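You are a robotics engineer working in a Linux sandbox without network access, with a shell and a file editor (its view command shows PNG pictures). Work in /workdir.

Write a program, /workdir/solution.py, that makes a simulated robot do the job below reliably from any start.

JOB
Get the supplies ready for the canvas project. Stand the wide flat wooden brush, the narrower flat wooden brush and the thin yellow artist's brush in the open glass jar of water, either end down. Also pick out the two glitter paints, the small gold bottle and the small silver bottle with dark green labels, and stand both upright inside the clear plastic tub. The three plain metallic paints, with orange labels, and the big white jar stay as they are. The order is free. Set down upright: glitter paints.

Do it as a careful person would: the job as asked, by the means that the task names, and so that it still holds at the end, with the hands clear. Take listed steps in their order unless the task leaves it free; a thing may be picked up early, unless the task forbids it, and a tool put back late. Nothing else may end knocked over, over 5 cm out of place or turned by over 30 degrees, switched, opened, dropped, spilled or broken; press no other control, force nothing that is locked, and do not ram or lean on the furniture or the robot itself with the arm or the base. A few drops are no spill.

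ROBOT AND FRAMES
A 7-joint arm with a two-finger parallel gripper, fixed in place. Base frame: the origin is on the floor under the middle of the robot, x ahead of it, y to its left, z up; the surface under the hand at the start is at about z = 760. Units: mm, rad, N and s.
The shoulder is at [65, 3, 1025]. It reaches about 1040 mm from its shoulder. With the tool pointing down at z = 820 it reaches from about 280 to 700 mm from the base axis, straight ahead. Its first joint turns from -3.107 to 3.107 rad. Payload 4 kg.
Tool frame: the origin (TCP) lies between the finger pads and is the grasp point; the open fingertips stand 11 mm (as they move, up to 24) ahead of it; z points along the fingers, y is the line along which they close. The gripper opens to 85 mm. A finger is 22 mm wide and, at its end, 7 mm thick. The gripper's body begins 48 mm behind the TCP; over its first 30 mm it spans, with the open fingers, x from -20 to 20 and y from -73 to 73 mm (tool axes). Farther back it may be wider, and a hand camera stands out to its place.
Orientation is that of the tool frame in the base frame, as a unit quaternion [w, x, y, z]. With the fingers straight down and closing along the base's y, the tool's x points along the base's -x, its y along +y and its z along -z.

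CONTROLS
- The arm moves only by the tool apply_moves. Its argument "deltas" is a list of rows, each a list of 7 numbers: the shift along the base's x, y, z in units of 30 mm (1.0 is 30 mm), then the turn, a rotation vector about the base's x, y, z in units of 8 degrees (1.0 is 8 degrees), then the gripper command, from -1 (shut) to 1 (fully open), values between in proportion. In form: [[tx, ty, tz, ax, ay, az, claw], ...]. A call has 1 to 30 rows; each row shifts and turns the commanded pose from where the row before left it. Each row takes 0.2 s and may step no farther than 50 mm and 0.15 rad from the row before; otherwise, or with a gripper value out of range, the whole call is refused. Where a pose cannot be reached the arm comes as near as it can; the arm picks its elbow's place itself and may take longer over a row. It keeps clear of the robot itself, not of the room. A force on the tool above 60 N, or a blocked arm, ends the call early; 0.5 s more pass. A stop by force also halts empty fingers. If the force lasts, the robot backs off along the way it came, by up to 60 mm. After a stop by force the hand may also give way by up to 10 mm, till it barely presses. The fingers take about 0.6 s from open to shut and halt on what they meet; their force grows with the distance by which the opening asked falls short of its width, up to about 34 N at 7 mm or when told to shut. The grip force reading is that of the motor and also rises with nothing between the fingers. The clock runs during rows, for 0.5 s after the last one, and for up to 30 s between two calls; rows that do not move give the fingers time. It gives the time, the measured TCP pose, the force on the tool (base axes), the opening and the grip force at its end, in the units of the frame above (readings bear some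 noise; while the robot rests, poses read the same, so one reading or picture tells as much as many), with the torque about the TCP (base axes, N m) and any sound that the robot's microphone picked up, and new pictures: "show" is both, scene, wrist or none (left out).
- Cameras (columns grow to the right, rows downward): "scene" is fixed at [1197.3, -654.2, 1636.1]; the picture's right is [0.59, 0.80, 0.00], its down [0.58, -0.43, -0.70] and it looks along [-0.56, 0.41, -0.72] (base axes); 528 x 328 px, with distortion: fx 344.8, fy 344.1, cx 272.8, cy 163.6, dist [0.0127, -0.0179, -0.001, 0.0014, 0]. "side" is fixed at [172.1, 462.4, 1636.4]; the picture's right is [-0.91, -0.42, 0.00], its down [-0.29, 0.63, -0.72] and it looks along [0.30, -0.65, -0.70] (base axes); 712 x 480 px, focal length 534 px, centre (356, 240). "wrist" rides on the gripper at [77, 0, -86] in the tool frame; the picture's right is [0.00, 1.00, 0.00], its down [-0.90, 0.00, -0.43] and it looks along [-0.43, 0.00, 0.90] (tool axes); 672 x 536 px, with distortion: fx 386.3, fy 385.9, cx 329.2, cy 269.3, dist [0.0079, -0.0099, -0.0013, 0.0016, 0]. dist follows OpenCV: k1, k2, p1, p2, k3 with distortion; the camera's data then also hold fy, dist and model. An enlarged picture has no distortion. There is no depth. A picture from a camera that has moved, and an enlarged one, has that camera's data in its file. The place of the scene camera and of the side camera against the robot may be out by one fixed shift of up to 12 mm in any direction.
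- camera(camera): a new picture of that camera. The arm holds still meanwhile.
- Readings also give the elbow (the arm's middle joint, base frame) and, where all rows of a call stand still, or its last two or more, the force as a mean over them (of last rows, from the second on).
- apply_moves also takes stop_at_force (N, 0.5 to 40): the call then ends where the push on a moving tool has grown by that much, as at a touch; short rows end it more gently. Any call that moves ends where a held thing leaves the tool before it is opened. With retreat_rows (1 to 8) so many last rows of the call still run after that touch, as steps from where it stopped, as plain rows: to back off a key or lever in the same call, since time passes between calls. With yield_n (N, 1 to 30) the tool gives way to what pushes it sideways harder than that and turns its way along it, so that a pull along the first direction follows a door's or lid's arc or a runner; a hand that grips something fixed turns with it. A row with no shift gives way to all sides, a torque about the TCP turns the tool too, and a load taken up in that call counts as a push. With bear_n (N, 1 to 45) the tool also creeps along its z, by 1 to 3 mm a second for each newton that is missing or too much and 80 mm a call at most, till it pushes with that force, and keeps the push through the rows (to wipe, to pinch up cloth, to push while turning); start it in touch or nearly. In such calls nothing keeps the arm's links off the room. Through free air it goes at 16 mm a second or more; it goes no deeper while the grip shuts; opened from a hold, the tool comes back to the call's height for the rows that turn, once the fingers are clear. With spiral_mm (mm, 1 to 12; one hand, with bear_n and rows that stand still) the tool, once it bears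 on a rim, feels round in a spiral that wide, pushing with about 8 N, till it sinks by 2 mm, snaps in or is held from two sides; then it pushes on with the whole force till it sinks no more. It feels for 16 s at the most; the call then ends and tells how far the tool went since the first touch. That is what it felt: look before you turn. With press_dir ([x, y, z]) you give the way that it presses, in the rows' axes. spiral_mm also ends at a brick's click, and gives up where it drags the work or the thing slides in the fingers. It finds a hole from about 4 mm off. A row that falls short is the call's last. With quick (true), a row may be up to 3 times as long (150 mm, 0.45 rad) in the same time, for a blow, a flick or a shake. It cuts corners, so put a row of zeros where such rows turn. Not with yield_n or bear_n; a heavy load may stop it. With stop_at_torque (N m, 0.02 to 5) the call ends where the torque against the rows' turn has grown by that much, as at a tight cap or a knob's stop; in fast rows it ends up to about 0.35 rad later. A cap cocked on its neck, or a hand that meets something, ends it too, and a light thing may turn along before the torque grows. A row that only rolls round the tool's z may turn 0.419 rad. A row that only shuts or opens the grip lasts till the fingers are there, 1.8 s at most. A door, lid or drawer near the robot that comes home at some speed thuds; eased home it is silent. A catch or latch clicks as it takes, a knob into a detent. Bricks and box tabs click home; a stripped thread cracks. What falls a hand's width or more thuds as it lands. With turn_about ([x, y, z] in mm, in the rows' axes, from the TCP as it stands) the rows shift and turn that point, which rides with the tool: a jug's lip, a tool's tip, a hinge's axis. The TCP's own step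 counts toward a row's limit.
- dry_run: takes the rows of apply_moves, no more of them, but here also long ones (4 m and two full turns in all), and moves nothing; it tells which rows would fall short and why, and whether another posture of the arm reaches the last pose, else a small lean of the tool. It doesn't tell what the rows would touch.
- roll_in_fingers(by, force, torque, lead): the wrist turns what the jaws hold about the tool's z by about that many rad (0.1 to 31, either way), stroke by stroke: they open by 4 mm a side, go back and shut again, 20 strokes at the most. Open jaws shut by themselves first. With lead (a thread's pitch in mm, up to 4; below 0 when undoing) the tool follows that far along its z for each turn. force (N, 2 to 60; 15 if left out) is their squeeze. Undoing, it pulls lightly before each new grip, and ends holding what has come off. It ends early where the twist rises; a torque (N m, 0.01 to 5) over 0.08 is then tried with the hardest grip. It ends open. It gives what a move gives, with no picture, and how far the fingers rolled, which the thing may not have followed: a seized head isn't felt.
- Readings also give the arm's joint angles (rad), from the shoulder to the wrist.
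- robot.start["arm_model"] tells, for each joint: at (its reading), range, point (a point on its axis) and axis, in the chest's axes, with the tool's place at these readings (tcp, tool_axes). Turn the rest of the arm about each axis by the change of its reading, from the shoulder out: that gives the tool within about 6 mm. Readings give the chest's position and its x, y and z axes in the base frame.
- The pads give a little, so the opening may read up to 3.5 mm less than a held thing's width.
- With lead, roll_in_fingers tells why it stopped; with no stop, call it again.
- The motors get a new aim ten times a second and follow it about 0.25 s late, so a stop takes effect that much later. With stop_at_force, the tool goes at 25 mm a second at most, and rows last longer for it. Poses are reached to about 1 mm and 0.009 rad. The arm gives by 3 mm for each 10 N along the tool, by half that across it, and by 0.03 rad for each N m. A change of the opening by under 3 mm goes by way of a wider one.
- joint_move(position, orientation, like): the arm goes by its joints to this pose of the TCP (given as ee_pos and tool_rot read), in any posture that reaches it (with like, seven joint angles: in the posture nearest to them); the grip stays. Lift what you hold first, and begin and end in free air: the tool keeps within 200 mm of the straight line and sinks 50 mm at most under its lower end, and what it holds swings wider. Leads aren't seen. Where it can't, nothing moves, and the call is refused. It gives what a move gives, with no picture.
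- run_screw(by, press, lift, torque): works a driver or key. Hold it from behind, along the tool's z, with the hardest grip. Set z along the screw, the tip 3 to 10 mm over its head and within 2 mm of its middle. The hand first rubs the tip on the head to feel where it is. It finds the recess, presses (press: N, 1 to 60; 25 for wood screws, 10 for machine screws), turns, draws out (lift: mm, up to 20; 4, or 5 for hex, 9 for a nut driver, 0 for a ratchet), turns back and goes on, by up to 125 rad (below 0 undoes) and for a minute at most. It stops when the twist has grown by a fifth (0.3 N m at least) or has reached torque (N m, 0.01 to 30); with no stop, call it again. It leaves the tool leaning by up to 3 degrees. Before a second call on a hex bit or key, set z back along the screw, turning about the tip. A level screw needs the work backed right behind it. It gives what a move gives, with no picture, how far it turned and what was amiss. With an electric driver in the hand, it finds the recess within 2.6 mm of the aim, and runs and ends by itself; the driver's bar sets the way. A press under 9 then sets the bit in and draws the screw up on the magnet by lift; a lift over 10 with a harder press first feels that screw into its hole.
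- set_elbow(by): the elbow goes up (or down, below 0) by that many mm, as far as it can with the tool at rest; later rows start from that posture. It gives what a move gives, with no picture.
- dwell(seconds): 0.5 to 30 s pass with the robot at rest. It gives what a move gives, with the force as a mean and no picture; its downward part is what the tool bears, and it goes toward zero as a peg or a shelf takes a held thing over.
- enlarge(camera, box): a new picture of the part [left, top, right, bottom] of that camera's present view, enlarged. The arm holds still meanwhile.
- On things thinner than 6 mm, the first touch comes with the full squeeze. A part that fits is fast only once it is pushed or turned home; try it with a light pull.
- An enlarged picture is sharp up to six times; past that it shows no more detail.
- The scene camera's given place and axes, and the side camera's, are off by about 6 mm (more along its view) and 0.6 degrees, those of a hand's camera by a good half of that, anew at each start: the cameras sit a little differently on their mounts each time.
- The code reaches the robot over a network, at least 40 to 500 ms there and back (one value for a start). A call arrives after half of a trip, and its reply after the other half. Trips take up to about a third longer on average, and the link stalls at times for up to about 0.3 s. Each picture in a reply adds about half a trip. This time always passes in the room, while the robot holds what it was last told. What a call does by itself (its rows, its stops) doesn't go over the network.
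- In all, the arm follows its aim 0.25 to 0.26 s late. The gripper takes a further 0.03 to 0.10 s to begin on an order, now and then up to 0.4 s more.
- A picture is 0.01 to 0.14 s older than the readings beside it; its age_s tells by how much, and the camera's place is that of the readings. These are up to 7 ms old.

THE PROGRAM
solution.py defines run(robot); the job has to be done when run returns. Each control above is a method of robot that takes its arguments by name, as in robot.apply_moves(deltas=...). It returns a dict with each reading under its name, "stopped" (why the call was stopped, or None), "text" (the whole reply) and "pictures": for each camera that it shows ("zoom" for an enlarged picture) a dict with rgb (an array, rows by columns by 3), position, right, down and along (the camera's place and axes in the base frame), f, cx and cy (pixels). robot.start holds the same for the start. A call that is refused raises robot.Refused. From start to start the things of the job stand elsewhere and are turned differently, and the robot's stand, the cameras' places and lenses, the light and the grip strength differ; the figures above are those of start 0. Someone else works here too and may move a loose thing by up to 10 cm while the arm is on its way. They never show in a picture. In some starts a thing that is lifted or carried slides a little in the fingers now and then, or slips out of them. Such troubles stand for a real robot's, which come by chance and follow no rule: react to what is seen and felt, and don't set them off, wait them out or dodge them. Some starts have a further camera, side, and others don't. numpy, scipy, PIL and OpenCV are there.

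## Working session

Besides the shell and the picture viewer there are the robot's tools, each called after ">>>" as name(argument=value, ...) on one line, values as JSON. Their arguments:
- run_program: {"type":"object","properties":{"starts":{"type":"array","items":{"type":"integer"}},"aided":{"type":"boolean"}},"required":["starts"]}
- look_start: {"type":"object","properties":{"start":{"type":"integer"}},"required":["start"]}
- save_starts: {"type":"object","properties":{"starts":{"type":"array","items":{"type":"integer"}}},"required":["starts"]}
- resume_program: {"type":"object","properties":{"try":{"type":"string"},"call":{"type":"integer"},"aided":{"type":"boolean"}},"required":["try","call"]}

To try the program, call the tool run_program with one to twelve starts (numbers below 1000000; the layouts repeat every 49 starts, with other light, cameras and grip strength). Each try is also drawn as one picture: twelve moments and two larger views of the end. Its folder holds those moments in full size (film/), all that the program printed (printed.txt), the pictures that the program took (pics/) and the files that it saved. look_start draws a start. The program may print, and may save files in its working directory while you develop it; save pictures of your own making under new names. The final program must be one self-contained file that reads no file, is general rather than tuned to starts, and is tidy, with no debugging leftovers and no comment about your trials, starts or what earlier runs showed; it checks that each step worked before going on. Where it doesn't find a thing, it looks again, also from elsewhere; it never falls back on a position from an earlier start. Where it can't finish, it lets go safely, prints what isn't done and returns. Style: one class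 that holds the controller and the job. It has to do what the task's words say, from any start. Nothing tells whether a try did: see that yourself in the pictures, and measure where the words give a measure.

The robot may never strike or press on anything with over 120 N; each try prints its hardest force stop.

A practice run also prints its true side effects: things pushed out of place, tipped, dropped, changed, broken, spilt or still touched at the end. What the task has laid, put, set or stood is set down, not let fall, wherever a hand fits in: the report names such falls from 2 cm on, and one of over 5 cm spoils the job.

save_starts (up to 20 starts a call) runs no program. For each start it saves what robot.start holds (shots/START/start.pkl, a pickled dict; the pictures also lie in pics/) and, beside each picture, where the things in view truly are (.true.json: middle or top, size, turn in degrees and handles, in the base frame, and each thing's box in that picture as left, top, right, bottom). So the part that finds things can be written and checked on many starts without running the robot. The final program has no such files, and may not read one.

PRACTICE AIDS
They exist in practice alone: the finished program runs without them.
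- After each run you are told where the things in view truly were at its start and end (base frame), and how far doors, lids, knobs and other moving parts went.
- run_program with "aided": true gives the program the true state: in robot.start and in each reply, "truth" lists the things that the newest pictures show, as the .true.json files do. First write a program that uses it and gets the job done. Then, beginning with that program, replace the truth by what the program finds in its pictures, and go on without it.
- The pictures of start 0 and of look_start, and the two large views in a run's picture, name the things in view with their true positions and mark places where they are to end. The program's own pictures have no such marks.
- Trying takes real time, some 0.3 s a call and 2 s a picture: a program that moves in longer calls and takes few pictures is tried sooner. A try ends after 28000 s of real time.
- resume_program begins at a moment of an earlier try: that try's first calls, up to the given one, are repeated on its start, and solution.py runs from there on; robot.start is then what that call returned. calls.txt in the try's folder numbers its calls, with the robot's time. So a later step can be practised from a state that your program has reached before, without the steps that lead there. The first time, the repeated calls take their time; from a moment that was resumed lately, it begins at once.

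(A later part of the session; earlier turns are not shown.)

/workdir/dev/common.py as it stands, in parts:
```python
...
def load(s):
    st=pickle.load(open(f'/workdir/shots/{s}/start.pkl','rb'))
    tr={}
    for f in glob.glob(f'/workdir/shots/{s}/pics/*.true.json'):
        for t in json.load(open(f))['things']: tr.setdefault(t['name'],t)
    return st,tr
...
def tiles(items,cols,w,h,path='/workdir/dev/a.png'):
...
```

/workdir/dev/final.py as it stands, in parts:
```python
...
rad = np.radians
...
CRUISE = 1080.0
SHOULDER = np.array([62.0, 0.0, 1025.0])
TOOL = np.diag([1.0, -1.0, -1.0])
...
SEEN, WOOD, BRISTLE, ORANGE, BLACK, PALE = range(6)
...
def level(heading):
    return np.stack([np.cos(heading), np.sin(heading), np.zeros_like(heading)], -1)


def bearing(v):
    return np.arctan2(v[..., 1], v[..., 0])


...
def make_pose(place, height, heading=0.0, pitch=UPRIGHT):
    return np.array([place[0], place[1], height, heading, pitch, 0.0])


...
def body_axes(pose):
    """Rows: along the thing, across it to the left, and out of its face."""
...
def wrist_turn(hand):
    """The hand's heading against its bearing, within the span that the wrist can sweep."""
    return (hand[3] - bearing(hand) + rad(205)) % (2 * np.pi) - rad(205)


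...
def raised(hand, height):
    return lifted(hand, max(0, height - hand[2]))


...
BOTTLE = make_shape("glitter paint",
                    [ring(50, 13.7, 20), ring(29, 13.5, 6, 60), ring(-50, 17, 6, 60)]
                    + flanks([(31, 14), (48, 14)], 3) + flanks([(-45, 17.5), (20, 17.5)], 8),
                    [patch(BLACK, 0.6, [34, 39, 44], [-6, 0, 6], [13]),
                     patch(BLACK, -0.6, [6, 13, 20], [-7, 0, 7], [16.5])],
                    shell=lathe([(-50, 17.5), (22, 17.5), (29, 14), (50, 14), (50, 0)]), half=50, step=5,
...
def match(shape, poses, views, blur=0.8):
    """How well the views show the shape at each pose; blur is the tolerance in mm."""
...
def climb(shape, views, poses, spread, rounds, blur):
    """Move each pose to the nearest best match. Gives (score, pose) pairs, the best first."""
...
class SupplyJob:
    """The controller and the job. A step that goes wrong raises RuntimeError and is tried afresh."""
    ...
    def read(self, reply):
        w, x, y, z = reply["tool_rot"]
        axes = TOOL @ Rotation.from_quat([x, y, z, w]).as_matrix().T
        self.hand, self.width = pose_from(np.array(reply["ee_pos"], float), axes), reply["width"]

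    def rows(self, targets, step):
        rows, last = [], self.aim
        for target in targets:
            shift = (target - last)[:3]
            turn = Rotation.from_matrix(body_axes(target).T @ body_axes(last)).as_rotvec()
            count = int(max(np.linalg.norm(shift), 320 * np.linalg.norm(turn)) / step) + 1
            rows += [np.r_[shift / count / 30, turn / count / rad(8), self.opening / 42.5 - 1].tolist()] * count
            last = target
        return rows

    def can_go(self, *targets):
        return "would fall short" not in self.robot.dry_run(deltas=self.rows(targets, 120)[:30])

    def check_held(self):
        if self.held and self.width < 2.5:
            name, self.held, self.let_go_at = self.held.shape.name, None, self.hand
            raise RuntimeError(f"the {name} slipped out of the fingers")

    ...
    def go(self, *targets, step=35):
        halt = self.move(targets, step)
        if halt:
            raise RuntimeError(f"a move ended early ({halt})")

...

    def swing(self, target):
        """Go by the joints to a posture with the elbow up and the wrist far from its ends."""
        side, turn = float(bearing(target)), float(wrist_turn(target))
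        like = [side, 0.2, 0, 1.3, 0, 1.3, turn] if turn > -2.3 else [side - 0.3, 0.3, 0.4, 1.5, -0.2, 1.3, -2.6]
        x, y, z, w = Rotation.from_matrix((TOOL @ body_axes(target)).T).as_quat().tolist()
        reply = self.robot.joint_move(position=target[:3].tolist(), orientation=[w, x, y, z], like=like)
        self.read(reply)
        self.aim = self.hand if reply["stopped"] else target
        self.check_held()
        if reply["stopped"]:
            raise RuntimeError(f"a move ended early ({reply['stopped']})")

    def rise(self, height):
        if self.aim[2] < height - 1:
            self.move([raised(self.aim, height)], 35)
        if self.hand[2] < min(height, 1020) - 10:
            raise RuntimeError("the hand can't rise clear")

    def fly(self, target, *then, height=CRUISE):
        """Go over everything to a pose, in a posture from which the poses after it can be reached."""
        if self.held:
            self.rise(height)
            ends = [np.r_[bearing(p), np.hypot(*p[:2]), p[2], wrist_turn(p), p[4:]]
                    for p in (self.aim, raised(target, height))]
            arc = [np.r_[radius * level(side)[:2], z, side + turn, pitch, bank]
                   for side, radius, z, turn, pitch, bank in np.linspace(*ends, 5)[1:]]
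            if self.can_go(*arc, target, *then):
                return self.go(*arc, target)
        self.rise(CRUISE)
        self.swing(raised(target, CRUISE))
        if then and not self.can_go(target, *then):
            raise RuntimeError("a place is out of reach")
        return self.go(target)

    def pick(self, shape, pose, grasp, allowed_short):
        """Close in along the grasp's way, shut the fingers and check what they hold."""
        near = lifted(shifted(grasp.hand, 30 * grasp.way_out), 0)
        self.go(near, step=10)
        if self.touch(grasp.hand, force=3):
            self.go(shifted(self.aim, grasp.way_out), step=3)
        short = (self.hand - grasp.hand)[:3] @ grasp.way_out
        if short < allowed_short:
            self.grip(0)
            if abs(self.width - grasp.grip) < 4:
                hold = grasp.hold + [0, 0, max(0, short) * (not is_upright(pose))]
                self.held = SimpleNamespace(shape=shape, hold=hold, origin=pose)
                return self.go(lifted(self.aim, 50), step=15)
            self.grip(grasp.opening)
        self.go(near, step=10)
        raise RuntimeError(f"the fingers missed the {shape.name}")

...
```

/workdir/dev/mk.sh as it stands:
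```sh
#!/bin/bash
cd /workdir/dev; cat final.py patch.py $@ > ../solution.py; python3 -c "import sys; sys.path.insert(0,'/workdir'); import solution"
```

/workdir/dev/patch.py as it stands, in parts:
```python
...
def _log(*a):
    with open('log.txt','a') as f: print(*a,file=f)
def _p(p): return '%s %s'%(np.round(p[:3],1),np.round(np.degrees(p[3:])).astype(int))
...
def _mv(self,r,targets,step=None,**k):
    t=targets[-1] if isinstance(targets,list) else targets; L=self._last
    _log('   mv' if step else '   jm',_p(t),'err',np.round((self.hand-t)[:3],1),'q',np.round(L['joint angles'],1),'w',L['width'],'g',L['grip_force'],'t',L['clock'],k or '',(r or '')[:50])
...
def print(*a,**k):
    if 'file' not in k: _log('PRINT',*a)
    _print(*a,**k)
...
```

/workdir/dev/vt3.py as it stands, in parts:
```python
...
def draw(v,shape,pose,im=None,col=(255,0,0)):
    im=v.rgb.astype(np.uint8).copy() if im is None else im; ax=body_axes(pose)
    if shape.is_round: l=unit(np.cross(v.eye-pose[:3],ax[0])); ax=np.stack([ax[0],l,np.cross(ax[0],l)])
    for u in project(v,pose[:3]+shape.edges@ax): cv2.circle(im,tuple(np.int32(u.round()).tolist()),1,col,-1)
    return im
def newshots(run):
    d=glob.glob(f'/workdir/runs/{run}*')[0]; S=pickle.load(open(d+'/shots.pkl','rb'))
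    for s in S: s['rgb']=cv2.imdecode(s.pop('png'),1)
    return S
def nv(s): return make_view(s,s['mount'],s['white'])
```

```bash
cd /workdir; sed -n 52,75p dev/exp4.py | cut -c1-260; grep -h "jm" runs/012_start1055/log.txt | head -20; python3 -c "
import pickle;s=pickle.load(open('shots/0/start.pkl','rb'));print(s['arm_model'])" | cut -c1-1500
```

```text
        s.shots.append({'tag':tag,'pic':c,'p':s.p,'R':s.R,'w':s.last['width'],'T':dict(s.T),'seen':[t['name'] for t in r.get('truth') or []],'held':s.held,'t':s.last['clock']})
    def take(s,r):
        if 'ee_pos' in r: s.last=r; s.p=np.array(r['ee_pos'],float); s.R=mat(r['tool_rot'])
        for t in r.get('truth') or []:
            o=s.T.get(t['name'])
            if o and r.get('pictures') and t['name']!=s.held and 'cap' not in t['name'] and 'lid' not in t['name'] and np.linalg.norm(np.array(o['centre'])-t['centre'])>6: log('!!! MOVED',t['name'],o['centre'],t['centre'],o.get('yaw'),t.get('yaw'),t.get('tilt'
            s.T[t['name']]=t
        return r
    def jm(s,q):
        a=bearing(q); rel=q[3]-a
        like=[a,0.2,0,1.3,0,1.3,rel] if abs(rel)<2.3 else [a-0.3,0.3,0.4,1.5,-0.2,1.3,-2.6]
        r=s.take(s.r.joint_move(position=list(map(float,q[:3])),orientation=list(map(float,quat(frame(*q[3:])))),like=list(map(float,like)))); s.q=q.copy(); s.cR=frame(*q[3:]); s.rep('jm',q)
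    def rep(s,tag,q):
        r=s.last; log(tag,np.round(q[:3],1),np.round(np.degrees(q[3:])),'->',np.round(s.p-q[:3],1),'q',np.round(r['joint angles'],1),'w',r['width'],'g',r['grip_force'],'F',r['wrist_force'],'t',r['clock'],(r['stopped'] or '')[:60],[ (k,v) for k,v in r.items() i
    def rows(s,qs,step,turn):
        rows=[]; a=s.q; R=s.cR
        for q in qs:
            n=int(max(1,np.ceil(np.linalg.norm((q-a)[:3])/step),np.ceil(np.linalg.norm((q-a)[3:])/turn)))
            for i in range(1,n+1):
                R2=frame(*(a+(q-a)*i/n)[3:]); rows.append(list((q-a)[:3]/n/30)+list(Rot.from_matrix(R2@R.T).as_rotvec()/rad(8))+[s.claw]); R=R2
            a=q
        return rows,R
    def can(s,*qs):
        k=1
jm [ 444.2    0.  1224.7] [ 0. 51.  0.] -> [ 0.4 -0.3 -0.4] q [ 0.  -0.3  0.   1.7  0.   1.  -0. ] w 85.4 g 0.1 F [0.6, -0.3, -0.2] t 8.5  
jm [  11.2 -502.1 1080. ] [-89.  74.   0.] -> [-0.5 -0.4 -0.2] q [-1.6  0.3  0.1  1.5 -0.1  1.1  0.2] w 85.4 g 0.0 F [1.6, 0.3, 0.5] t 22.8  
jm [ 453.2 -663.  1080. ] [-17.  32.   0.] -> [-0.1  0.  -0.3] q [-1.5  0.8 -0.4  1.  -0.7  0.8  1.3] w 85.4 g 0.1 F [0.2, 0.2, 0.8] t 40.9  
jm [ 481.9 -412.5 1080. ] [-46.  64.   0.] -> [-0.  -0.7  0.5] q [-1.   0.4 -0.3  1.4  0.2  1.  -0.2] w 85.4 g 0.0 F [0.0, -0.8, -0.3] t 57.8  
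jm [ 397.8 -501.3 1080. ] [-235.   91.    0.] -> [ 0.1 -0.4  0.1] q [-0.7  0.8  1.   0.7 -0.7  1.8 -2.8] w 85.4 g 0.1 F [-0.5, 0.1, -1.1] t 76.2  
jm [ 423.2 -469.8 1080. ] [-231.   92.    0.] -> [0.4 0.6 0.4] q [-0.6  0.8  1.   0.8 -0.7  1.8 -2.8] w 84.8 g 0.1 F [-0.5, 0.0, 0.3] t 135.0  
jm [ 417.9 -476.9 1080. ] [-229.   92.    0.] -> [0.  0.2 0.5] q [-0.6  0.8  1.   0.7 -0.7  1.8 -2.8] w 32.1 g 0.0 F [0.6, -0.1, 0.8] t 157.5  
jm [ 430.3 -450.6 1080. ] [-224.   91.    0.] -> [-0.1 -0.4  0. ] q [-0.5  0.8  1.   0.8 -0.6  1.8 -2.7] w 84.7 g 0.0 F [-0.7, 0.9, -0.3] t 215.5  
jm [ 562.7 -582.4 1080. ] [-46.  50.   0.] -> [ 0.7  0.2 -0.7] q [-0.7  0.7  0.4  1.  -0.4  0.8  0.3] w 84.7 g 0.1 F [0.2, -1.4, 0.8] t 275.6  
jm [ 562.7 -582.4 1080. ] [-46.  50.   0.] -> [ 0.1 -0.4 -0.5] q [-0.7  0.7  0.4  1.  -0.4  0.8  0.3] w 85.3 g 0.0 F [0.4, 0.2, -0.8] t 317.2  
jm [ 562.7 -582.4 1080. ] [-46.  50.   0.] -> [0.5 0.1 0.7] q [-0.7  0.7  0.4  1.  -0.4  0.8  0.3] w 85.1 g 0.0 F [0.1, 0.3, 0.3] t 352.7  
{'at': [2.13209, -0.60964, 1.35595, 1.59698, 0.59708, 1.6715, 2.38848], 'range': [[-3.05433, 3.05433], [-2.19911, 2.19911], [-3.05433, 3.05433], [0.03491, 2.53073], [-3.05433, 3.05433], [-2.04204, 2.04204], [-3.05433, 3.05433]], 'point': [[60.0, 0.0, -128.4], [64.5, 2.9, 0.0], [134.1, -95.7, 172.5], [194.3, -194.1, 348.5], [341.7, -48.6, 373.1], [418.5, 23.6, 383.7], [418.4, 23.7, 216.3]], 'axis': [[0.0, 0.0, 1.0], [-0.8465, -0.5323, 0.0], [-0.3048, 0.4847, -0.8199], [-0.6069, 0.5646, 0.5594], [-0.7258, -0.6805, -0.1006], [-0.684, 0.7295, 0.0], [0.0, -0.0001, 1.0]], 'slides': [False, False, False, False, False, False, False], 'tcp': [418.4, 23.7, 74.2], 'tool_axes': [[-1.0, -0.0001, 0.0], [-0.0001, 1.0, 0.0001], [0.0, 0.0001, -1.0]]}
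```

```bash
cd /workdir; sed -i 's/t=targets\[-1\] if isinstance(targets,list) else targets/t=targets[-1] if isinstance(targets,(list,tuple)) else targets/' dev/patch.py; cat > dev/x1.py <<'E'
def run(robot):
    J=SupplyJob(robot)
    def tgt(side,h=1224.7,r=444.2,p=-39): return make_pose(r*level(rad(side)),h,rad(side),rad(p))
    def jm(t,like=None):
        x,y,z,w=Rotation.from_matrix((TOOL@body_axes(t)).T).as_quat().tolist()
        try:
            r=robot.joint_move(position=t[:3].tolist(),orientation=[w,x,y,z],**({'like':like} if like else {})); _log('ok',_p(t),like,r['joint angles'],r['clock'],r['text'][:200] if like is None else '')
        except robot.Refused as e: _log('REF',_p(t),like,e)
    L=lambda s,a=.2,b=1.3,c=1.3:[float(rad(s)),a,0,b,0,c,0]
    jm(tgt(0),L(0)); jm(tgt(-40),L(-40)); jm(tgt(-40),L(-40,-.3,1.7,1)); jm(tgt(-40)); jm(tgt(0),L(0)); jm(tgt(-20),L(-20)); jm(tgt(-40),L(-40)); jm(tgt(-80),L(-80));jm(tgt(0),L(0)); jm(tgt(40),L(40))
E
bash dev/mk.sh x1.py
```

```text
(no output)
```

>>> run_program(starts=[1029])

```text
start 1029: the program ran to its end; ended at 27 s after 10 calls; force stops 0; side effects: none; picture: runs/015_start1029/film.png
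truly, at the start (base frame, mm): wide chip brush middle [686.0, -132.0, 803.0], turned -10.0 degrees; rinsing jar middle [318.0, -446.0, 817.0], turned -110.0 degrees; round display stand middle [904.0, -66.0, 794.0], turned -90.0 degrees; narrow chip brush middle [682.0, -88.0, 806.0], turned -6.0 degrees; yellow artist brush middle [675.0, -64.0, 802.0], turned 0.0 degrees; gold glitter paint bottle middle [865.0, 43.0, 867.0], turned -93.0 degrees; clear mixing tub middle [843.0, -67.0, 854.0], turned -90.0 degrees; silver glitter paint bottle middle [889.0, 12.0, 867.0], turned -76.0 degrees
truly, at the end (base frame, mm): wide chip brush middle [686.0, -132.0, 803.0], turned -10.0 degrees; rinsing jar middle [318.0, -446.0, 817.0], turned -110.0 degrees; round display stand middle [904.0, -66.0, 794.0], turned -90.0 degrees; narrow chip brush middle [682.0, -88.0, 806.0], turned -6.0 degrees; yellow artist brush middle [675.0, -64.0, 802.0], turned 0.0 degrees; gold glitter paint bottle middle [865.0, 43.0, 867.0], turned -93.0 degrees; clear mixing tub middle [843.0, -67.0, 854.0], turned -90.0 degrees; silver glitter paint bottle middle [889.0, 12.0, 867.0], turned -76.0 degrees
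```

```bash
cd /workdir; cat runs/015*/log.txt
```

```text
ok [ 444.2    0.  1224.7] [  0 -39   0] [0.0, 0.2, 0, 1.3, 0, 1.3, 0] [0.002, -0.297, 0.009, 1.749, -0.003, 1.007, 0.009] 8.4 
REF [ 340.3 -285.5 1224.7] [-40 -39   0] [-0.6981317007977318, 0.2, 0, 1.3, 0, 1.3, 0] it found no way there; nothing moved
REF [ 340.3 -285.5 1224.7] [-40 -39   0] [-0.6981317007977318, -0.3, 0, 1.7, 0, 1, 0] it found no way there; nothing moved
ok [ 340.3 -285.5 1224.7] [-40 -39   0] None [-0.26, -0.3, 0.401, 1.73, 0.145, 1.011, -0.044] 11.1 clock: 11.1
ee_pos: [340.6, -285.1, 1224.7]
tool_rot: [0.114, 0.886, -0.322, 0.314]
wrist_force: [0.7, 0.1, -0.1]
moment: [0.02, 0.01, -0.04]
width: 85.3
grip_force: 0.1
joint angles: [-0.26, -0.3, 0.
ok [ 444.2    0.  1224.7] [  0 -39   0] [0.0, 0.2, 0, 1.3, 0, 1.3, 0] [-0.003, -0.298, 0.0, 1.749, 0.002, 1.009, 0.002] 13.7 
REF [ 417.4 -151.9 1224.7] [-20 -39   0] [-0.3490658503988659, 0.2, 0, 1.3, 0, 1.3, 0] it found no way there; nothing moved
REF [ 340.3 -285.5 1224.7] [-40 -39   0] [-0.6981317007977318, 0.2, 0, 1.3, 0, 1.3, 0] it found no way there; nothing moved
ok [  77.1 -437.5 1224.7] [-80 -39   0] [-1.3962634015954636, 0.2, 0, 1.3, 0, 1.3, 0] [-1.62, -0.159, 0.021, 1.651, -0.18, 0.991, 0.298] 18.8 
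ok [ 444.2    0.  1224.7] [  0 -39   0] [0.0, 0.2, 0, 1.3, 0, 1.3, 0] [-0.021, -0.295, -0.012, 1.742, -0.003, 1.014, 0.007] 23.7 
ok [ 340.3  285.5 1224.7] [ 40 -39   0] [0.6981317007977318, 0.2, 0, 1.3, 0, 1.3, 0] [0.778, -0.251, -0.07, 1.716, 0.096, 1.009, -0.176] 26.5 
```

```bash
cd /workdir/dev; python3 - <<'E'
s=open('final.py').read()
a=s.index('    def swing(self'); b=s.index('    def rise(self')
s=s[:a]+'''    def swing(self, target):
        """Go by the joints to a posture with the elbow up and the wrist far from its ends, if there is a way."""
        side, turn = bearing(target[:3] - SHOULDER), wrist_turn(target)
        like = [side, 0.2, 0, 1.3, 0, 1.3, turn] if turn > -2.3 else [side - 0.3, 0.3, 0.4, 1.5, -0.2, 1.3, -2.6]
        x, y, z, w = Rotation.from_matrix((TOOL @ body_axes(target)).T).as_quat().tolist()
        for swivel in (0, 0.25, -0.25, 0.5, -0.5):
            try:
                reply = self.robot.joint_move(position=target[:3].tolist(), orientation=[w, x, y, z],
                                              like=np.add(like, [-swivel, 0, swivel, 0, 0, 0, 0]).tolist())
            except self.robot.Refused:
                continue
            self.read(reply)
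            self.aim = self.hand if reply["stopped"] else target
            self.check_held()
            if reply["stopped"]:
                raise RuntimeError(f"a move ended early ({reply['stopped']})")
            return

    def arc_to(self, target):
        """Poses that lead round the robot, and turn the wrist the way that it can go."""
        ends = [np.r_[bearing(p), np.hypot(*p[:2]), p[2], wrist_turn(p), p[4:]] for p in (self.aim, target)]
        return [np.r_[radius * level(side)[:2], z, side + turn, pitch, bank]
                for side, radius, z, turn, pitch, bank in np.linspace(*ends, 5)[1:]]

'''+s[b:]
a=s.index('    def fly(self'); b=s.index('    def pick(self')
s=s[:a]+'''    def fly(self, target, *then, height=CRUISE):
        """Go over everything to a pose, in a posture from which the poses after it can be reached."""
        for by_joints in (not self.held, True):
            height = CRUISE if by_joints else height
            self.rise(height)
            if by_joints:
                self.swing(raised(target, height))
            way = self.arc_to(raised(target, height)) + [target]
            if self.can_go(*way, *then):
                return self.go(*way)
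        raise RuntimeError("a place is out of reach")

'''+s[b:]
s=s.replace('''            count = int(max(np.linalg.norm(shift), 320 * np.linalg.norm(turn)) / step) + 1
''','''            count = int(max(np.linalg.norm(shift), 320 * np.linalg.norm(turn)) / step) + 1
''')
open('final.py','w').write(s)
p=open('patch.py').read()
p=p.replace("def run(robot):\n","def run(robot):\n    _jm=robot.joint_move\n    def jm(**k):\n        try: return _jm(**k)\n        except robot.Refused as e: _log('   JM REFUSED',np.round(k['position']),np.round(k['like'],2),str(e)[:40]); raise\n    try: robot.joint_move=jm\n    except Exception: pass\n")
open('patch.py','w').write(p)
E
bash mk.sh
```

```text
(no output)
```

>>> run_program(starts=[1029])

```text
start 1029: the program ran to its end; ended at 1228 s after 656 calls; force stops 0; side effects: gold glitter tipped; gold glitter was dropped, not set down; gold glitter paint bottle was let fall 11 cm into its place; picture: runs/016_start1029/film.png
truly, at the start (base frame, mm): wide chip brush middle [686.0, -132.0, 803.0], turned -10.0 degrees; rinsing jar middle [318.0, -446.0, 817.0], turned -110.0 degrees; round display stand middle [904.0, -66.0, 794.0], turned -90.0 degrees; narrow chip brush middle [682.0, -88.0, 806.0], turned -6.0 degrees; yellow artist brush middle [675.0, -64.0, 802.0], turned 0.0 degrees; gold glitter paint bottle middle [865.0, 43.0, 867.0], turned -93.0 degrees; clear mixing tub middle [843.0, -67.0, 854.0], turned -90.0 degrees; silver glitter paint bottle middle [889.0, 12.0, 867.0], turned -76.0 degrees
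truly, at the end (base frame, mm): wide chip brush middle [312.0, -466.0, 852.0], turned 71.0 degrees; rinsing jar middle [318.0, -446.0, 817.0], turned -110.0 degrees; round display stand middle [904.0, -66.0, 794.0], turned -90.0 degrees; narrow chip brush middle [314.0, -457.0, 851.0], turned 71.0 degrees; yellow artist brush middle [320.0, -443.0, 847.0], turned 70.0 degrees; gold glitter paint bottle middle [817.0, 2.0, 838.0], turned -61.0 degrees; clear mixing tub middle [840.0, -71.0, 854.0], turned -86.0 degrees; silver glitter paint bottle middle [862.0, -73.0, 871.0], turned -62.0 degrees; silver glitter paint flip lid middle [862.0, -73.0, 923.0], turned to -0.0 degrees (shut 0.0, open 150.0); black bottle cap middle [862.0, -73.0, 912.0], turned -62.0 degrees; gold glitter paint flip lid middle [770.0, -21.0, 837.0], turned to -0.0 degrees (shut 0.0, open 150.0); black bottle cap middle [780.0, -16.0, 837.0], turned -61.0 degrees; zip bag middle [723.0, 32.0, 789.0]; brown jar lid middle [961.0, -40.0, 945.0], turned -89.0 degrees; gold paint flip lid middle [911.0, -122.0, 919.0], turned to -0.0 degrees (shut 0.0, open 150.0); black bottle cap middle [911.0, -122.0, 908.0], turned -98.0 degrees
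truly, parts that move: pearl paint flip lid turns from 0 (shut) to 150 (open) degrees: -0 at the start, -0 to -0 on the way, -0 at the end; gold paint flip lid turns from 0 (shut) to 150 (open) degrees: -0 at the start, -0 to -0 on the way, -0 at the end; silver paint flip lid turns from 0 (shut) to 150 (open) degrees: -0 at the start, -0 to -0 on the way, -0 at the end; silver glitter paint flip lid turns from 0 (shut) to 150 (open) degrees: -0 at the start, -0 to -0 on the way, -0 at the end; gold glitter paint flip lid turns from 0 (shut) to 150 (open) degrees: -0 at the start, -0 to 0.1 on the way, -0 at the end
Setback: the glitter paint slipped out of the fingers
Setback: the fingers missed the glitter paint
Setback: the fingers missed the glitter paint
Setback: the fingers missed the glitter paint
Setback: the glitter paint is no longer where it was
Setback: the glitter paint is no longer where it was
Setback: the glitter paint is no longer where it was
Setback: the glitter paint is no longer where it was
Setback: the glitter paint is no longer where it was
Not done: the glitter paints are not both upright in the tub.
```

```bash
cd /workdir; cat > dev/lg.sh <<'E'
#!/bin/bash
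# short log
grep -v "^   mv\|^   jm\|^   shot" /workdir/runs/$1*/log.txt | cut -c1-${2:-200}
E
chmod +x dev/lg.sh; dev/lg.sh 016 | head -120
```

```text
   JM REFUSED [ 340. -286. 1225.] [-0.8  0.2  0.   1.3  0.   1.3  0. ] it found no way there; nothing moved
   JM REFUSED [ 340. -286. 1225.] [-1.05  0.2   0.25  1.3   0.    1.3   0.  ] it found no way there; nothing moved
   JM REFUSED [ 340. -286. 1225.] [-0.55  0.2  -0.25  1.3   0.    1.3   0.  ] it found no way there; nothing moved
   JM REFUSED [ 340. -286. 1225.] [-1.3  0.2  0.5  1.3  0.   1.3  0. ] it found no way there; nothing moved
   JM REFUSED [ 340. -286. 1225.] [-0.3  0.2 -0.5  1.3  0.   1.3  0. ] it found no way there; nothing moved
  locate stand [905.5 -67.7 821. ] [  0 -90   0] [0.87, 0.42, 0.39, 0.38, 0.37, 0.37, 0.35, 0.34, 0.34, 0.31]
  locate water jar [ 316.6 -446.3  760. ] [  0 -90   0] [0.65, 0.65, 0.41, 0.31, 0.3, 0.26, 0.24, 0.23, 0.22, 0.19]
SURVEY [905.5 -67.7 821. ] [  0 -90   0] [ 316.6 -446.3  760. ] [  0 -90   0] [ 3.6  2.2  2.4  1.2  3.6 -1.1] [202. 192. 194.]
  lying wide brush 1.95 [ 686.7 -130.5  803.1] [170  23 -18]; 1.95 [ 686.7 -130.5  802.9] [170  23 -18];
  lying narrow brush 1.90 [682.5 -86.3 806.6] [174  26 -10]; 1.70 [683.3 -86.6 804. ] [174  25  12];
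  lying yellow brush 1.81 [675.5 -61.7 802.5] [180  26   0]; 1.81 [675.5 -61.7 802.5] [180  26   0];
SEARCH [671. -50.] {'wide brush': '[ 686.7 -130.5  803.1] [170  23 -18]', 'narrow brush': '[682.5 -86.3 806.6] [174  26 -10]', 'yellow brush': '[675.5 -61.7 802.5] [180  26   0]'}
  locate wide brush [ 685.8 -130.6  803.1] [171  23 -18] [1.91, 1.91]
PICK wide brush [ 686.7 -130.5  803.1] [170  23 -18] room 4.1 open 32 hold [48.5   0.1  12.42] hand [ 636.4 -125.7  794.3] [168  29 -19]
PUT_IN_JAR real 274
HOLD 45.5 6.0 12.4
  locate water jar [ 319.6 -444.4  760. ] [  0 -90   0] [0.84, 0.84, 0.5, 0.48, 0.23, 0.22]
HOLD 45.5 6.0 12.4
RELEASE real 338
  lying wide brush 0.89 [ 212.5 -477.1  752.6] [270  -2   8]; 0.87 [ 213.8 -468.9  760.2] [267   4 -12];
  lying narrow brush 0.99 [ 212.6 -465.6  757.8] [269   1 -10]; 0.99 [ 212.8 -465.6  757.8] [269   1  -9];
  lying yellow brush
SEARCH [ 320. -444.] {}
  lying wide brush 1.28 [683.8 -86.7 795.8] [171  14  -3]; 1.27 [683.8 -86.8 795.5] [171  14  -3];
  lying narrow brush 1.84 [681.7 -85.1 805.8] [173  26  -9]; 1.69 [682.4 -85.9 805.3] [173  22   6];
  lying yellow brush 1.79 [675.2 -61.6 801.9] [180  26   0]; 1.69 [685.3 -61.8 806.2] [180  25   0];
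SEARCH [671. -50.] {'narrow brush': '[681.7 -85.1 805.8] [173  26  -9]', 'yellow brush': '[675.2 -61.6 801.9] [180  26   0]'}
DRAG_ASIDE real 450
  lying wide brush 1.38 [683.  -99.  800.9] [171  23 -32]; 1.36 [681.8 -98.7 805.5] [172  25 -19];
  lying narrow brush 1.78 [681.3 -97.9 806.2] [173  25 -14]; 1.73 [681.9 -98.6 804.5] [172  24 -13];
  lying yellow brush 1.80 [673.5 -61.5 802.5] [180  26   0]; 1.80 [673.7 -61.5 802.6] [180  26   0];
SEARCH [671. -50.] {'yellow brush': '[673.5 -61.5 802.5] [180  26   0]', 'narrow brush': '[681.3 -97.9 806.2] [173  25 -14]'}
  locate narrow brush [679.3 -99.3 806.2] [172  25 -14] [1.76, 1.76]
PICK narrow brush [681.3 -97.9 806.2] [173  25 -14] room 2.8 open 32 hold [48.5   0.1  12.42] hand [631.  -95.2 795.8] [171  31 -15]
PUT_IN_JAR real 783
HOLD 45.5 6.0 19.2
  locate water jar [ 319.5 -445.   760. ] [  0 -90   0] [0.77, 0.77, 0.4, 0.21, 0.14, 0.14]
HOLD 42.5 6.0 19.2
RELEASE real 853
  lying wide brush 0.88 [ 214.3 -461.9  762.6] [268   4  -9]; 0.87 [ 214.3 -470.7  762.3] [267   3 -12];
  lying narrow brush 1.00 [ 212.8 -466.2  759. ] [269   0  -7]; 0.98 [ 212.9 -473.6  757.7] [270  -2  -4];
  lying yellow brush
SEARCH [ 320. -445.] {}
  lying wide brush 0.63 [ 752.3 -128.1  824.8] [307   4 -13]; 0.62 [747.7 -16.8 800.2] [ 65 -29   8];
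  lying narrow brush 0.71 [747.3 -23.5 793.4] [ 70 -37   8]; 0.68 [ 750.5 -123.3  821.6] [306  -2  -8];
  lying yellow brush 1.82 [673.3 -61.2 800.7] [180  26   0]; 1.82 [673.3 -61.3 800.8] [180  26   0];
SEARCH [671. -50.] {'yellow brush': '[673.3 -61.2 800.7] [180  26   0]'}
  locate yellow brush [677.  -62.5 800.7] [180  26   0] [2.07, 2.07]
PICK yellow brush [673.3 -61.2 800.7] [180  26   0] room 50.0 open 22 hold [45.    0.1  12.85] hand [626.1 -62.  791.6] [-180   32    0]
PUT_IN_JAR real 1018
HOLD 42.0 6.0 13.4
  locate water jar [ 319.4 -445.1  760. ] [  0 -90   0] [0.73, 0.43, 0.37, 0.32, 0.2, 0.13]
HOLD 43.5 8.0 13.4
RELEASE real 1083
  lying wide brush 0.87 [ 214.2 -464.1  763.7] [267   6 -11]; 0.87 [ 214.3 -471.4  762.7] [267   4 -14];
  lying narrow brush 1.01 [ 212.  -467.2  758.3] [270  -1 -27]; 0.99 [ 212.4 -476.2  759.8] [270  -1 -22];
  lying yellow brush 0.80 [ 311.  -455.5  827. ] [239   3   0]; 0.78 [ 305.3 -465.6  830.1] [239   9   0];
SEARCH [ 319. -445.] {}
  locate stand [904.9 -63.9 821. ] [  0 -90   0] [0.88, 0.34, 0.33, 0.31, 0.28, 0.26]
  locate tub [843.8 -65.2 821. ] [  0 -90   0] [1.14, 1.14, 0.63, 0.6, 0.57, 0.37]
  locate white jar [962.3 -38.4 821. ] [  5 -90   0] [0.95, 0.95, 0.9, 0.57, 0.51, 0.48]
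  locate glitter paint [ 885.9 -166.1  872. ] [  0 -90   0] [1.18, 1.11, 1.04, 1.02, 0.84, 0.5, 0.46, 0.46, 0.43, 0.42, 0.42, 0.41]
  label [ 886. -166.] [0.005 0.    1.   ]
  label [866.  45.] [0.034 1.    0.   ]
  label [890.  14.] [0.023 1.    0.   ]
  label [ 911. -120.] [0.009 0.    1.   ]
  label [ 930. -184.] [0.013 0.    0.   ]
STAND tub [843.8 -65.2] wj [962.3 -38.4] 
     [865.8  44.5] gl -2.87 plain False in False 
     [890.1  13.5] gl -3.27 plain False in False 
     [ 930.1 -183.6] gl -4.33 plain False in False 
     [ 911.  -120.3] gl -5.46 plain True in False 
     [ 885.9 -166.1] gl -6.01 plain True in False
  locate cap [866.9  45.9 872. ] [  0 -90   0] [1.03, 1.03]
PICK glitter paint [865.8  44.5 872. ] [  0 -90   0] room 7.7 open 38 hold [39.    0.87 13.  ] hand [859.1  49.6 921. ] [-37 -40   0]
PUT_IN_TUB real 1288
PRINT Setback: the glitter paint slipped out of the fingers
GET_CLEAR real 1293
  locate stand [905.1 -63.9 821. ] [  0 -90   0] [0.91, 0.37, 0.32, 0.31, 0.29, 0.26]
  locate tub [840.4 -69.5 821. ] [  0 -90   0] [1.11, 1.11, 1.11, 0.59, 0.59, 0.45]
  locate white jar [962.3 -38.6 821. ] [  4 -90   0] [0.95, 0.95, 0.95, 0.53, 0.51, 0.5]
  locate glitter paint [ 886.2 -166.1  872. ] [  0 -90   0] [1.18, 1.15, 1.0, 0.88, 0.5, 0.47, 0.43, 0.43, 0.43, 0.41, 0.34, 0.32]
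  label [ 886. -166.] [0.006 0.    1.   ]
  label [890.  13.] [0.029 1.    0.   ]
  label [ 912. -120.] [0.01 0.   1.  ]
  label [ 930. -184.] [0.012 0.    0.   ]
STAND tub [840.4 -69.5] wj [962.3 -38.6] 
     [890.1  13.4] gl -3.03 plain False in False 
     [ 930.4 -183.6] gl -4.42 plain False in False 
     [ 911.5 -120.4] gl -5.44 plain True in False 
     [ 886.2 -166.1] gl -5.94 plain True in False
  lying glitter paint 1.07 [770.2 235.3 788.6] [87 -8  0]; 1.04 [775.9 216.8 843.9] [ 60 -17   0];
SEARCH [858.  49.] {'glitter paint': '[770.2 235.3 788.6] [87 -8  0]'}
  locate cap [891.   14.4 872. ] [  0 -90   0] [0.9, 0.89]
PICK glitter paint [890.1  13.4 872. ] [  0 -90   0] room 8.0 open 38 hold [39.    0.96 13.  ] hand [883.1  15.9 921.6] [-19 -35   0]
PUT_IN_TUB real 1434
  locate tub [840.3 -69.7 821. ] [  0 -90   0] [0.8, 0.8, 0.5, 0.34, 0.31, 0.25]
RELEASE real 1472
  locate stand [904.9 -63.8 821. ] [  0 -90   0] [0.93, 0.38, 0.33, 0.31, 0.3, 0.28]
  locate tub [840.2 -69.5 821. ] [  0 -90   0] [1.09, 1.09, 0.58, 0.58, 0.55, 0.54]
  locate white jar [961.4 -38.5 821. ] [ 95 -90   0] [0.96, 0.96, 0.95, 0.58, 0.49, 0.48]
  locate glitter paint [ 885.8 -166.2  872. ] [  0 -90   0] [1.17, 0.99, 0.88, 0.85, 0.51, 0.49, 0.46, 0.44, 0.43, 0.42, 0.4, 0.35]
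  label [ 886. -166.] [0.005 0.    1.   ]
  label [ 911. -121.] [0.007 0.    0.01 ]
  label [865. -70.] [0.025 1.    0.   ]
  label [ 930. -183.] [0.013 0.    0.   ]
STAND tub [840.2 -69.5] wj [961.4 -38.5] 
     [864.6 -70.5] gl -3.18 plain False in True 
     [ 930.  -183.5] gl -4.37 plain False in False 
     [ 911.2 -120.5] gl -5.00 plain False in False 
     [ 885.8 -166.2] gl -6.02 plain True in False
  lying glitter paint 1.21 [745.9   9.9 840.7] [312   4   0]; 1.11 [ 7.299e+02 -4.000e-01  7.877e+02] [314   4   0];
SEARCH [855. -71.] {'glitter paint': '[745.9   9.9 840.7] [312   4   0]'}
  locate glitter paint [747.5   7.5 840.7] [312   4   0] [0.75, 0.75]
PICK glitter paint [745.9   9.9 840.7] [312   4   0] room 8.0 open 46 hold [ 0.   -0.35 16.  ] hand [741.4  11.9 855.9] [-51 -16   8]
PRINT Setback: the fingers missed the glitter paint
GET_CLEAR real 1672
  locate stand [905.  -63.8 821. ] [  0 -90   0] [0.95, 0.38, 0.32, 0.32, 0.29, 0.28]
  locate tub [840.4 -69.5 821. ] [  0 -90   0] [1.07, 1.07, 1.07, 0.58, 0.55, 0.4]
  locate white jar [962.4 -38.5 821. ] [ 95 -90   0] [1.0, 1.0, 1.0, 0.56, 0.56, 0.55]
```

```bash
cd /workdir; grep -n "PICK glitter" -B6 -A14 runs/016*/log.txt | head -32 | cut -c1-220; ls runs/016*/ runs/016*/film
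```

```text
283-   mv [ 790.7   49.2 1080. ] [-46 -63   0] err [-0.3  0.7 -0.2] q [ 0.7  0.8  0.6  1.1  0.7  0.9 -1.5] w 38.3 g 0.1 t 512.6  
284-   jm [ 859.1   49.6 1080. ] [-37 -40   0] err [ 0.1 -0.6  0.2] q [ 0.3  1.   0.4  0.4  0.1  1.3 -0.8] w 38.3 g 0.0 t 515.4  
285-   mv [ 859.1   49.6 1001. ] [-37 -40   0] err [-0.5 -0.6  0.5] q [ 0.4  1.   0.5  0.7  0.2  1.  -0.9] w 38.3 g 0.1 t 517.6  
286-   mv [ 859.1   49.6 1001. ] [-37 -40   0] err [-0.4 -0.9  0.1] q [ 0.4  1.   0.5  0.7  0.2  1.  -0.9] w 38.3 g 0.0 t 518.6  
287-   shot 38
288-  locate cap [866.9  45.9 872. ] [  0 -90   0] [1.03, 1.03]
289:PICK glitter paint [865.8  44.5 872. ] [  0 -90   0] room 7.7 open 38 hold [39.    0.87 13.  ] hand [859.1  49.6 921. ] [-37 -40   0]
290-   mv [859.1  49.6 951. ] [-37 -40   0] err [ 0.1 -0.4  0. ] q [ 0.4  1.   0.5  0.8  0.2  0.9 -1. ] w 38.3 g 0.1 t 521.0  
291-   mv [859.1  49.6 921. ] [-37 -40   0] err [ 0.3 -1.   0.7] q [ 0.4  1.   0.5  0.8  0.1  0.9 -1. ] w 38.3 g 0.0 t 523.7 {'stop_at_force': 3} 
292-   mv [859.1  49.6 921. ] [-37 -40   0] err [ 0.3 -0.9  0.9] q [ 0.4  1.   0.5  0.8  0.1  0.9 -1. ] w 28.3 g 36.6 t 524.9  
293-   mv [859.1  49.6 971. ] [-37 -40   0] err [ 0.1 -0.3  0.8] q [ 0.4  1.   0.5  0.7  0.1  1.  -0.9] w 28.3 g 36.8 t 526.4  
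294-PUT_IN_TUB real 1288
295-PRINT Setback: the glitter paint slipped out of the fingers
296-GET_CLEAR real 1293
297-   mv [ 859.1   49.6 1080. ] [-37 -40   0] err [ -0.2  -0.3 -29.9] q [ 0.4  1.   0.5  0.5  0.1  1.2 -0.9] w 0.0 g 27.0 t 528.9  stopped in row 2: the held thing left the tool; th
298-   mv [ 858.9   49.3 1080. ] [-37 -40   0] err [-0.1  0.4  0.3] q [ 0.3  1.   0.5  0.4  0.1  1.3 -0.8] w 0.0 g 27.0 t 529.9  
299-   mv [ 858.9   49.3 1080. ] [-37 -40   0] err [-0.3  0.8 -0.2] q [ 0.3  1.   0.5  0.4  0.1  1.3 -0.8] w 85.4 g 0.1 t 531.4  
300-   jm [ 774.4 -163.  1080. ] [ 37 -63   0] err [-0.  -0.3  0.1] q [-0.9  0.9 -0.7  1.1 -0.6  0.9  1.5] w 85.4 g 0.0 t 538.9  
301-   mv [ 774.4 -163.  1022.1] [ 37 -63   0] err [-0.3  0.1  0.6] q [-0.9  1.  -0.7  1.2 -0.6  0.8  1.6] w 85.4 g 0.0 t 540.7  
302-   mv [ 774.4 -163.  1022.1] [ 37 -63   0] err [-0.3  0.4  0.6] q [-0.9  1.  -0.7  1.2 -0.6  0.8  1.6] w 85.4 g 0.0 t 541.7  
303-   shot 39
--
343-   mv [ 820.2  -33.6 1080. ] [  3 -28   0] err [ 0.2  0.2 -1.1] q [ 0.   0.8  0.3  0.6 -0.3  1.2  0.2] w 38.6 g 0.0 t 590.4  
344-   jm [ 882.7   15.8 1080. ] [-19 -35   0] err [ 0.4  0.3 -0.5] q [ 0.2  1.   0.5  0.3 -0.2  1.3 -0.4] w 38.6 g 0.1 t 592.9  
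345-   mv [ 883.1   15.9 1001.6] [-19 -35   0] err [0.  0.6 0.9] q [ 0.3  1.   0.5  0.7 -0.2  1.  -0.3] w 38.6 g 0.1 t 595.1  
346-   mv [ 883.1   15.9 1001.6] [-19 -35   0] err [0.  0.4 0.7] q [ 0.3  1.   0.5  0.6 -0.2  1.  -0.3] w 38.6 g 0.1 t 596.1  
347-   shot 47
348-  locate cap [891.   14.4 872. ] [  0 -90   0] [0.9, 0.89]
349:PICK glitter paint [890.1  13.4 872. ] [  0 -90   0] room 8.0 open 38 hold [39.    0.96 13.  ] hand [883.1  15.9 921.6] [-19 -35   0]
350-   mv [883.1  15.9 951.6] [-19 -35   0] err [ 0.1  0.5 -1.1] q [ 0.3  1.   0.5  0.8 -0.2  0.9 -0.3] w 38.6 g 0.0 t 598.5  
351-   mv [883.1  15.9 921.6] [-19 -35   0] err [ 0.1  0.2 -0. ] q [ 0.3  1.   0.5  0.8 -0.2  0.8 -0.3] w 38.6 g 0.1 t 601.4 {'stop_at_force': 3} 
352-   mv [883.1  15.9 921.6] [-19 -35   0] err [0.1 0.1 0.4] q [ 0.3  1.   0.5  0.8 -0.2  0.8 -0.3] w 28.4 g 36.7 t 602.6  
runs/016_start1029/:
calls.txt
film
film.png
log.txt
pics
printed.txt
shots.pkl
solution.py

runs/016_start1029/film:
00_0s.png
01_52s.png
02_91s.png
03_147s.png
04_203s.png
05_297s.png
06_390s.png
07_539s.png
08_677s.png
09_939s.png
10_1101s.png
11_1228s.png
```

View /workdir/runs/016_start1029/film.png

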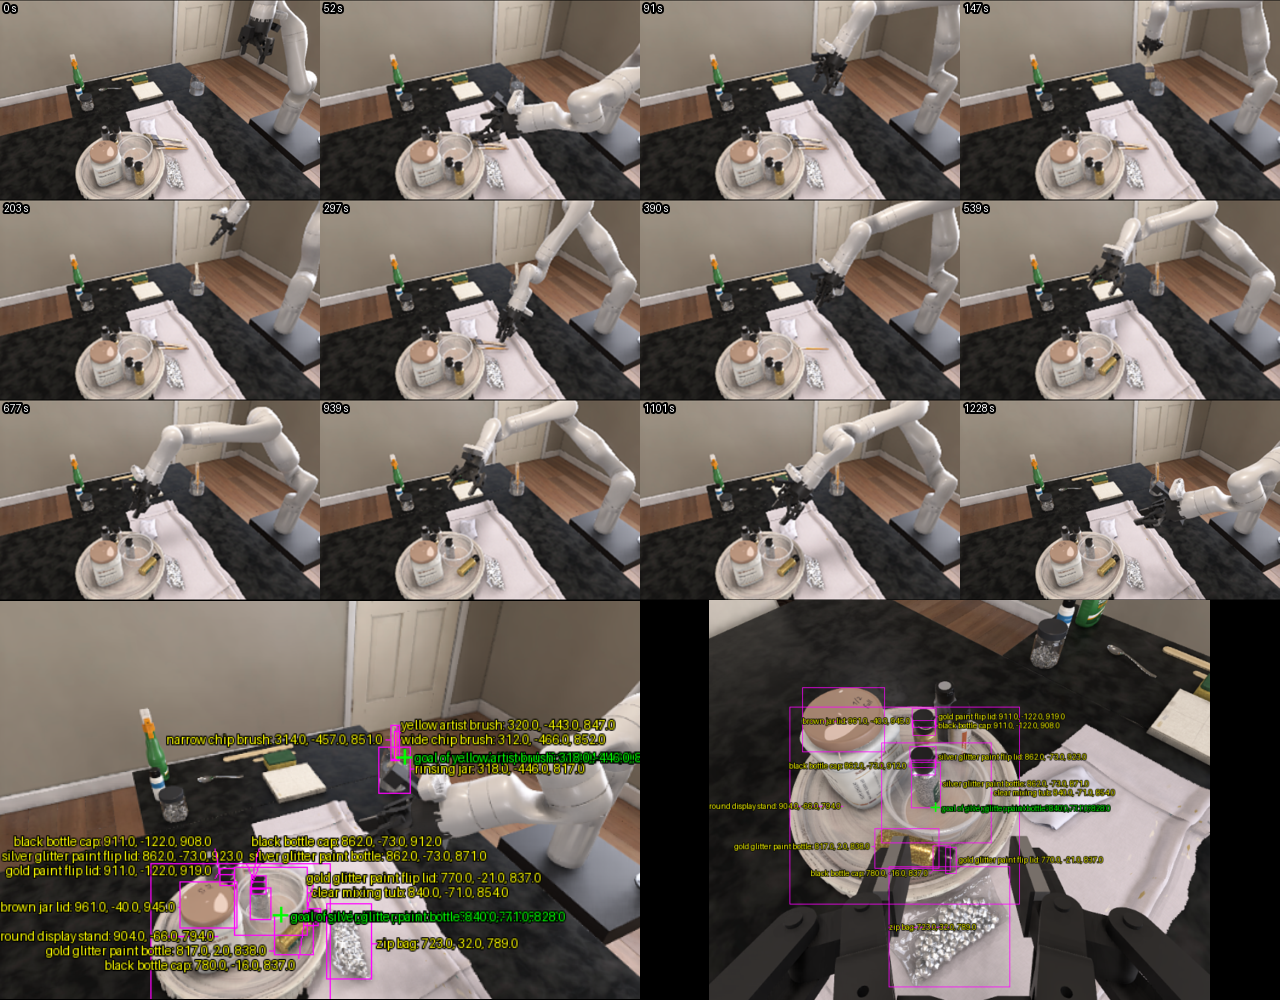

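```bash
cd /workdir/dev; grep -n "lying glitter" -B3 ../runs/016*/log.txt | grep "shot\|lying" | head -8 | cut -c1-150; cat > t_ly.py <<'E'
from vt3 import *
S=newshots('016')
L=open(glob.glob('/workdir/runs/016*')[0]+'/log.txt').read().split('\n')
ids=[int(L[i-1].split()[1]) for i,l in enumerate(L) if 'lying glitter' in l]
true=make_pose([817,2],838.5,np.arctan2(-18,-37),0); true[:2]+=3*level(true[3])[:2]
T=[]
for i in ids[:2]:
    vs=[nv(S[i-1]),nv(S[i])]
    print(i,match(BOTTLE,true[None],vs),climb(BOTTLE,vs,true[None],np.array([3,3,4,.04,.06,0]),16,2)[0])
    for v in vs: T.append((i,draw(v,BOTTLE,true)))
T.append(('c',vs[0].cues[...,[BLACK,PALE,ORANGE]]*255)); T.append(('c',vs[1].cues[...,[BLACK,PALE,ORANGE]]*255))
tiles(T,3,504,402)
E
python3 t_ly.py
```

```text
339-   shot 46
340:  lying glitter paint 1.07 [770.2 235.3 788.6] [87 -8  0]; 1.04 [775.9 216.8 843.9] [ 60 -17   0];
406-   shot 56
407:  lying glitter paint 1.21 [745.9   9.9 840.7] [312   4   0]; 1.11 [ 7.299e+02 -4.000e-01  7.877e+02] [314   4   0];
465-   shot 65
466:  lying glitter paint 1.21 [744.    8.5 833.4] [312   2   0]; 1.17 [745.3   9.  838.1] [312   3   0];
524-   shot 74
525:  lying glitter paint 1.20 [745.8   9.6 841.7] [313   3   0]; 1.10 [809.8  97.8 858.2] [  6 -18   0];
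46 [0.32638318] (np.float64(0.9548056727419464), array([ 8.06934841e+02, -7.47500181e-01,  8.37377416e+02, -2.70025631e+00,
       -5.86925295e-02,  0.00000000e+00]))
56 [0.39437957] (np.float64(0.8836318393810974), array([ 8.09592380e+02, -8.79444426e-01,  8.41431682e+02, -2.67447427e+00,
       -2.28321353e-02,  0.00000000e+00]))
```

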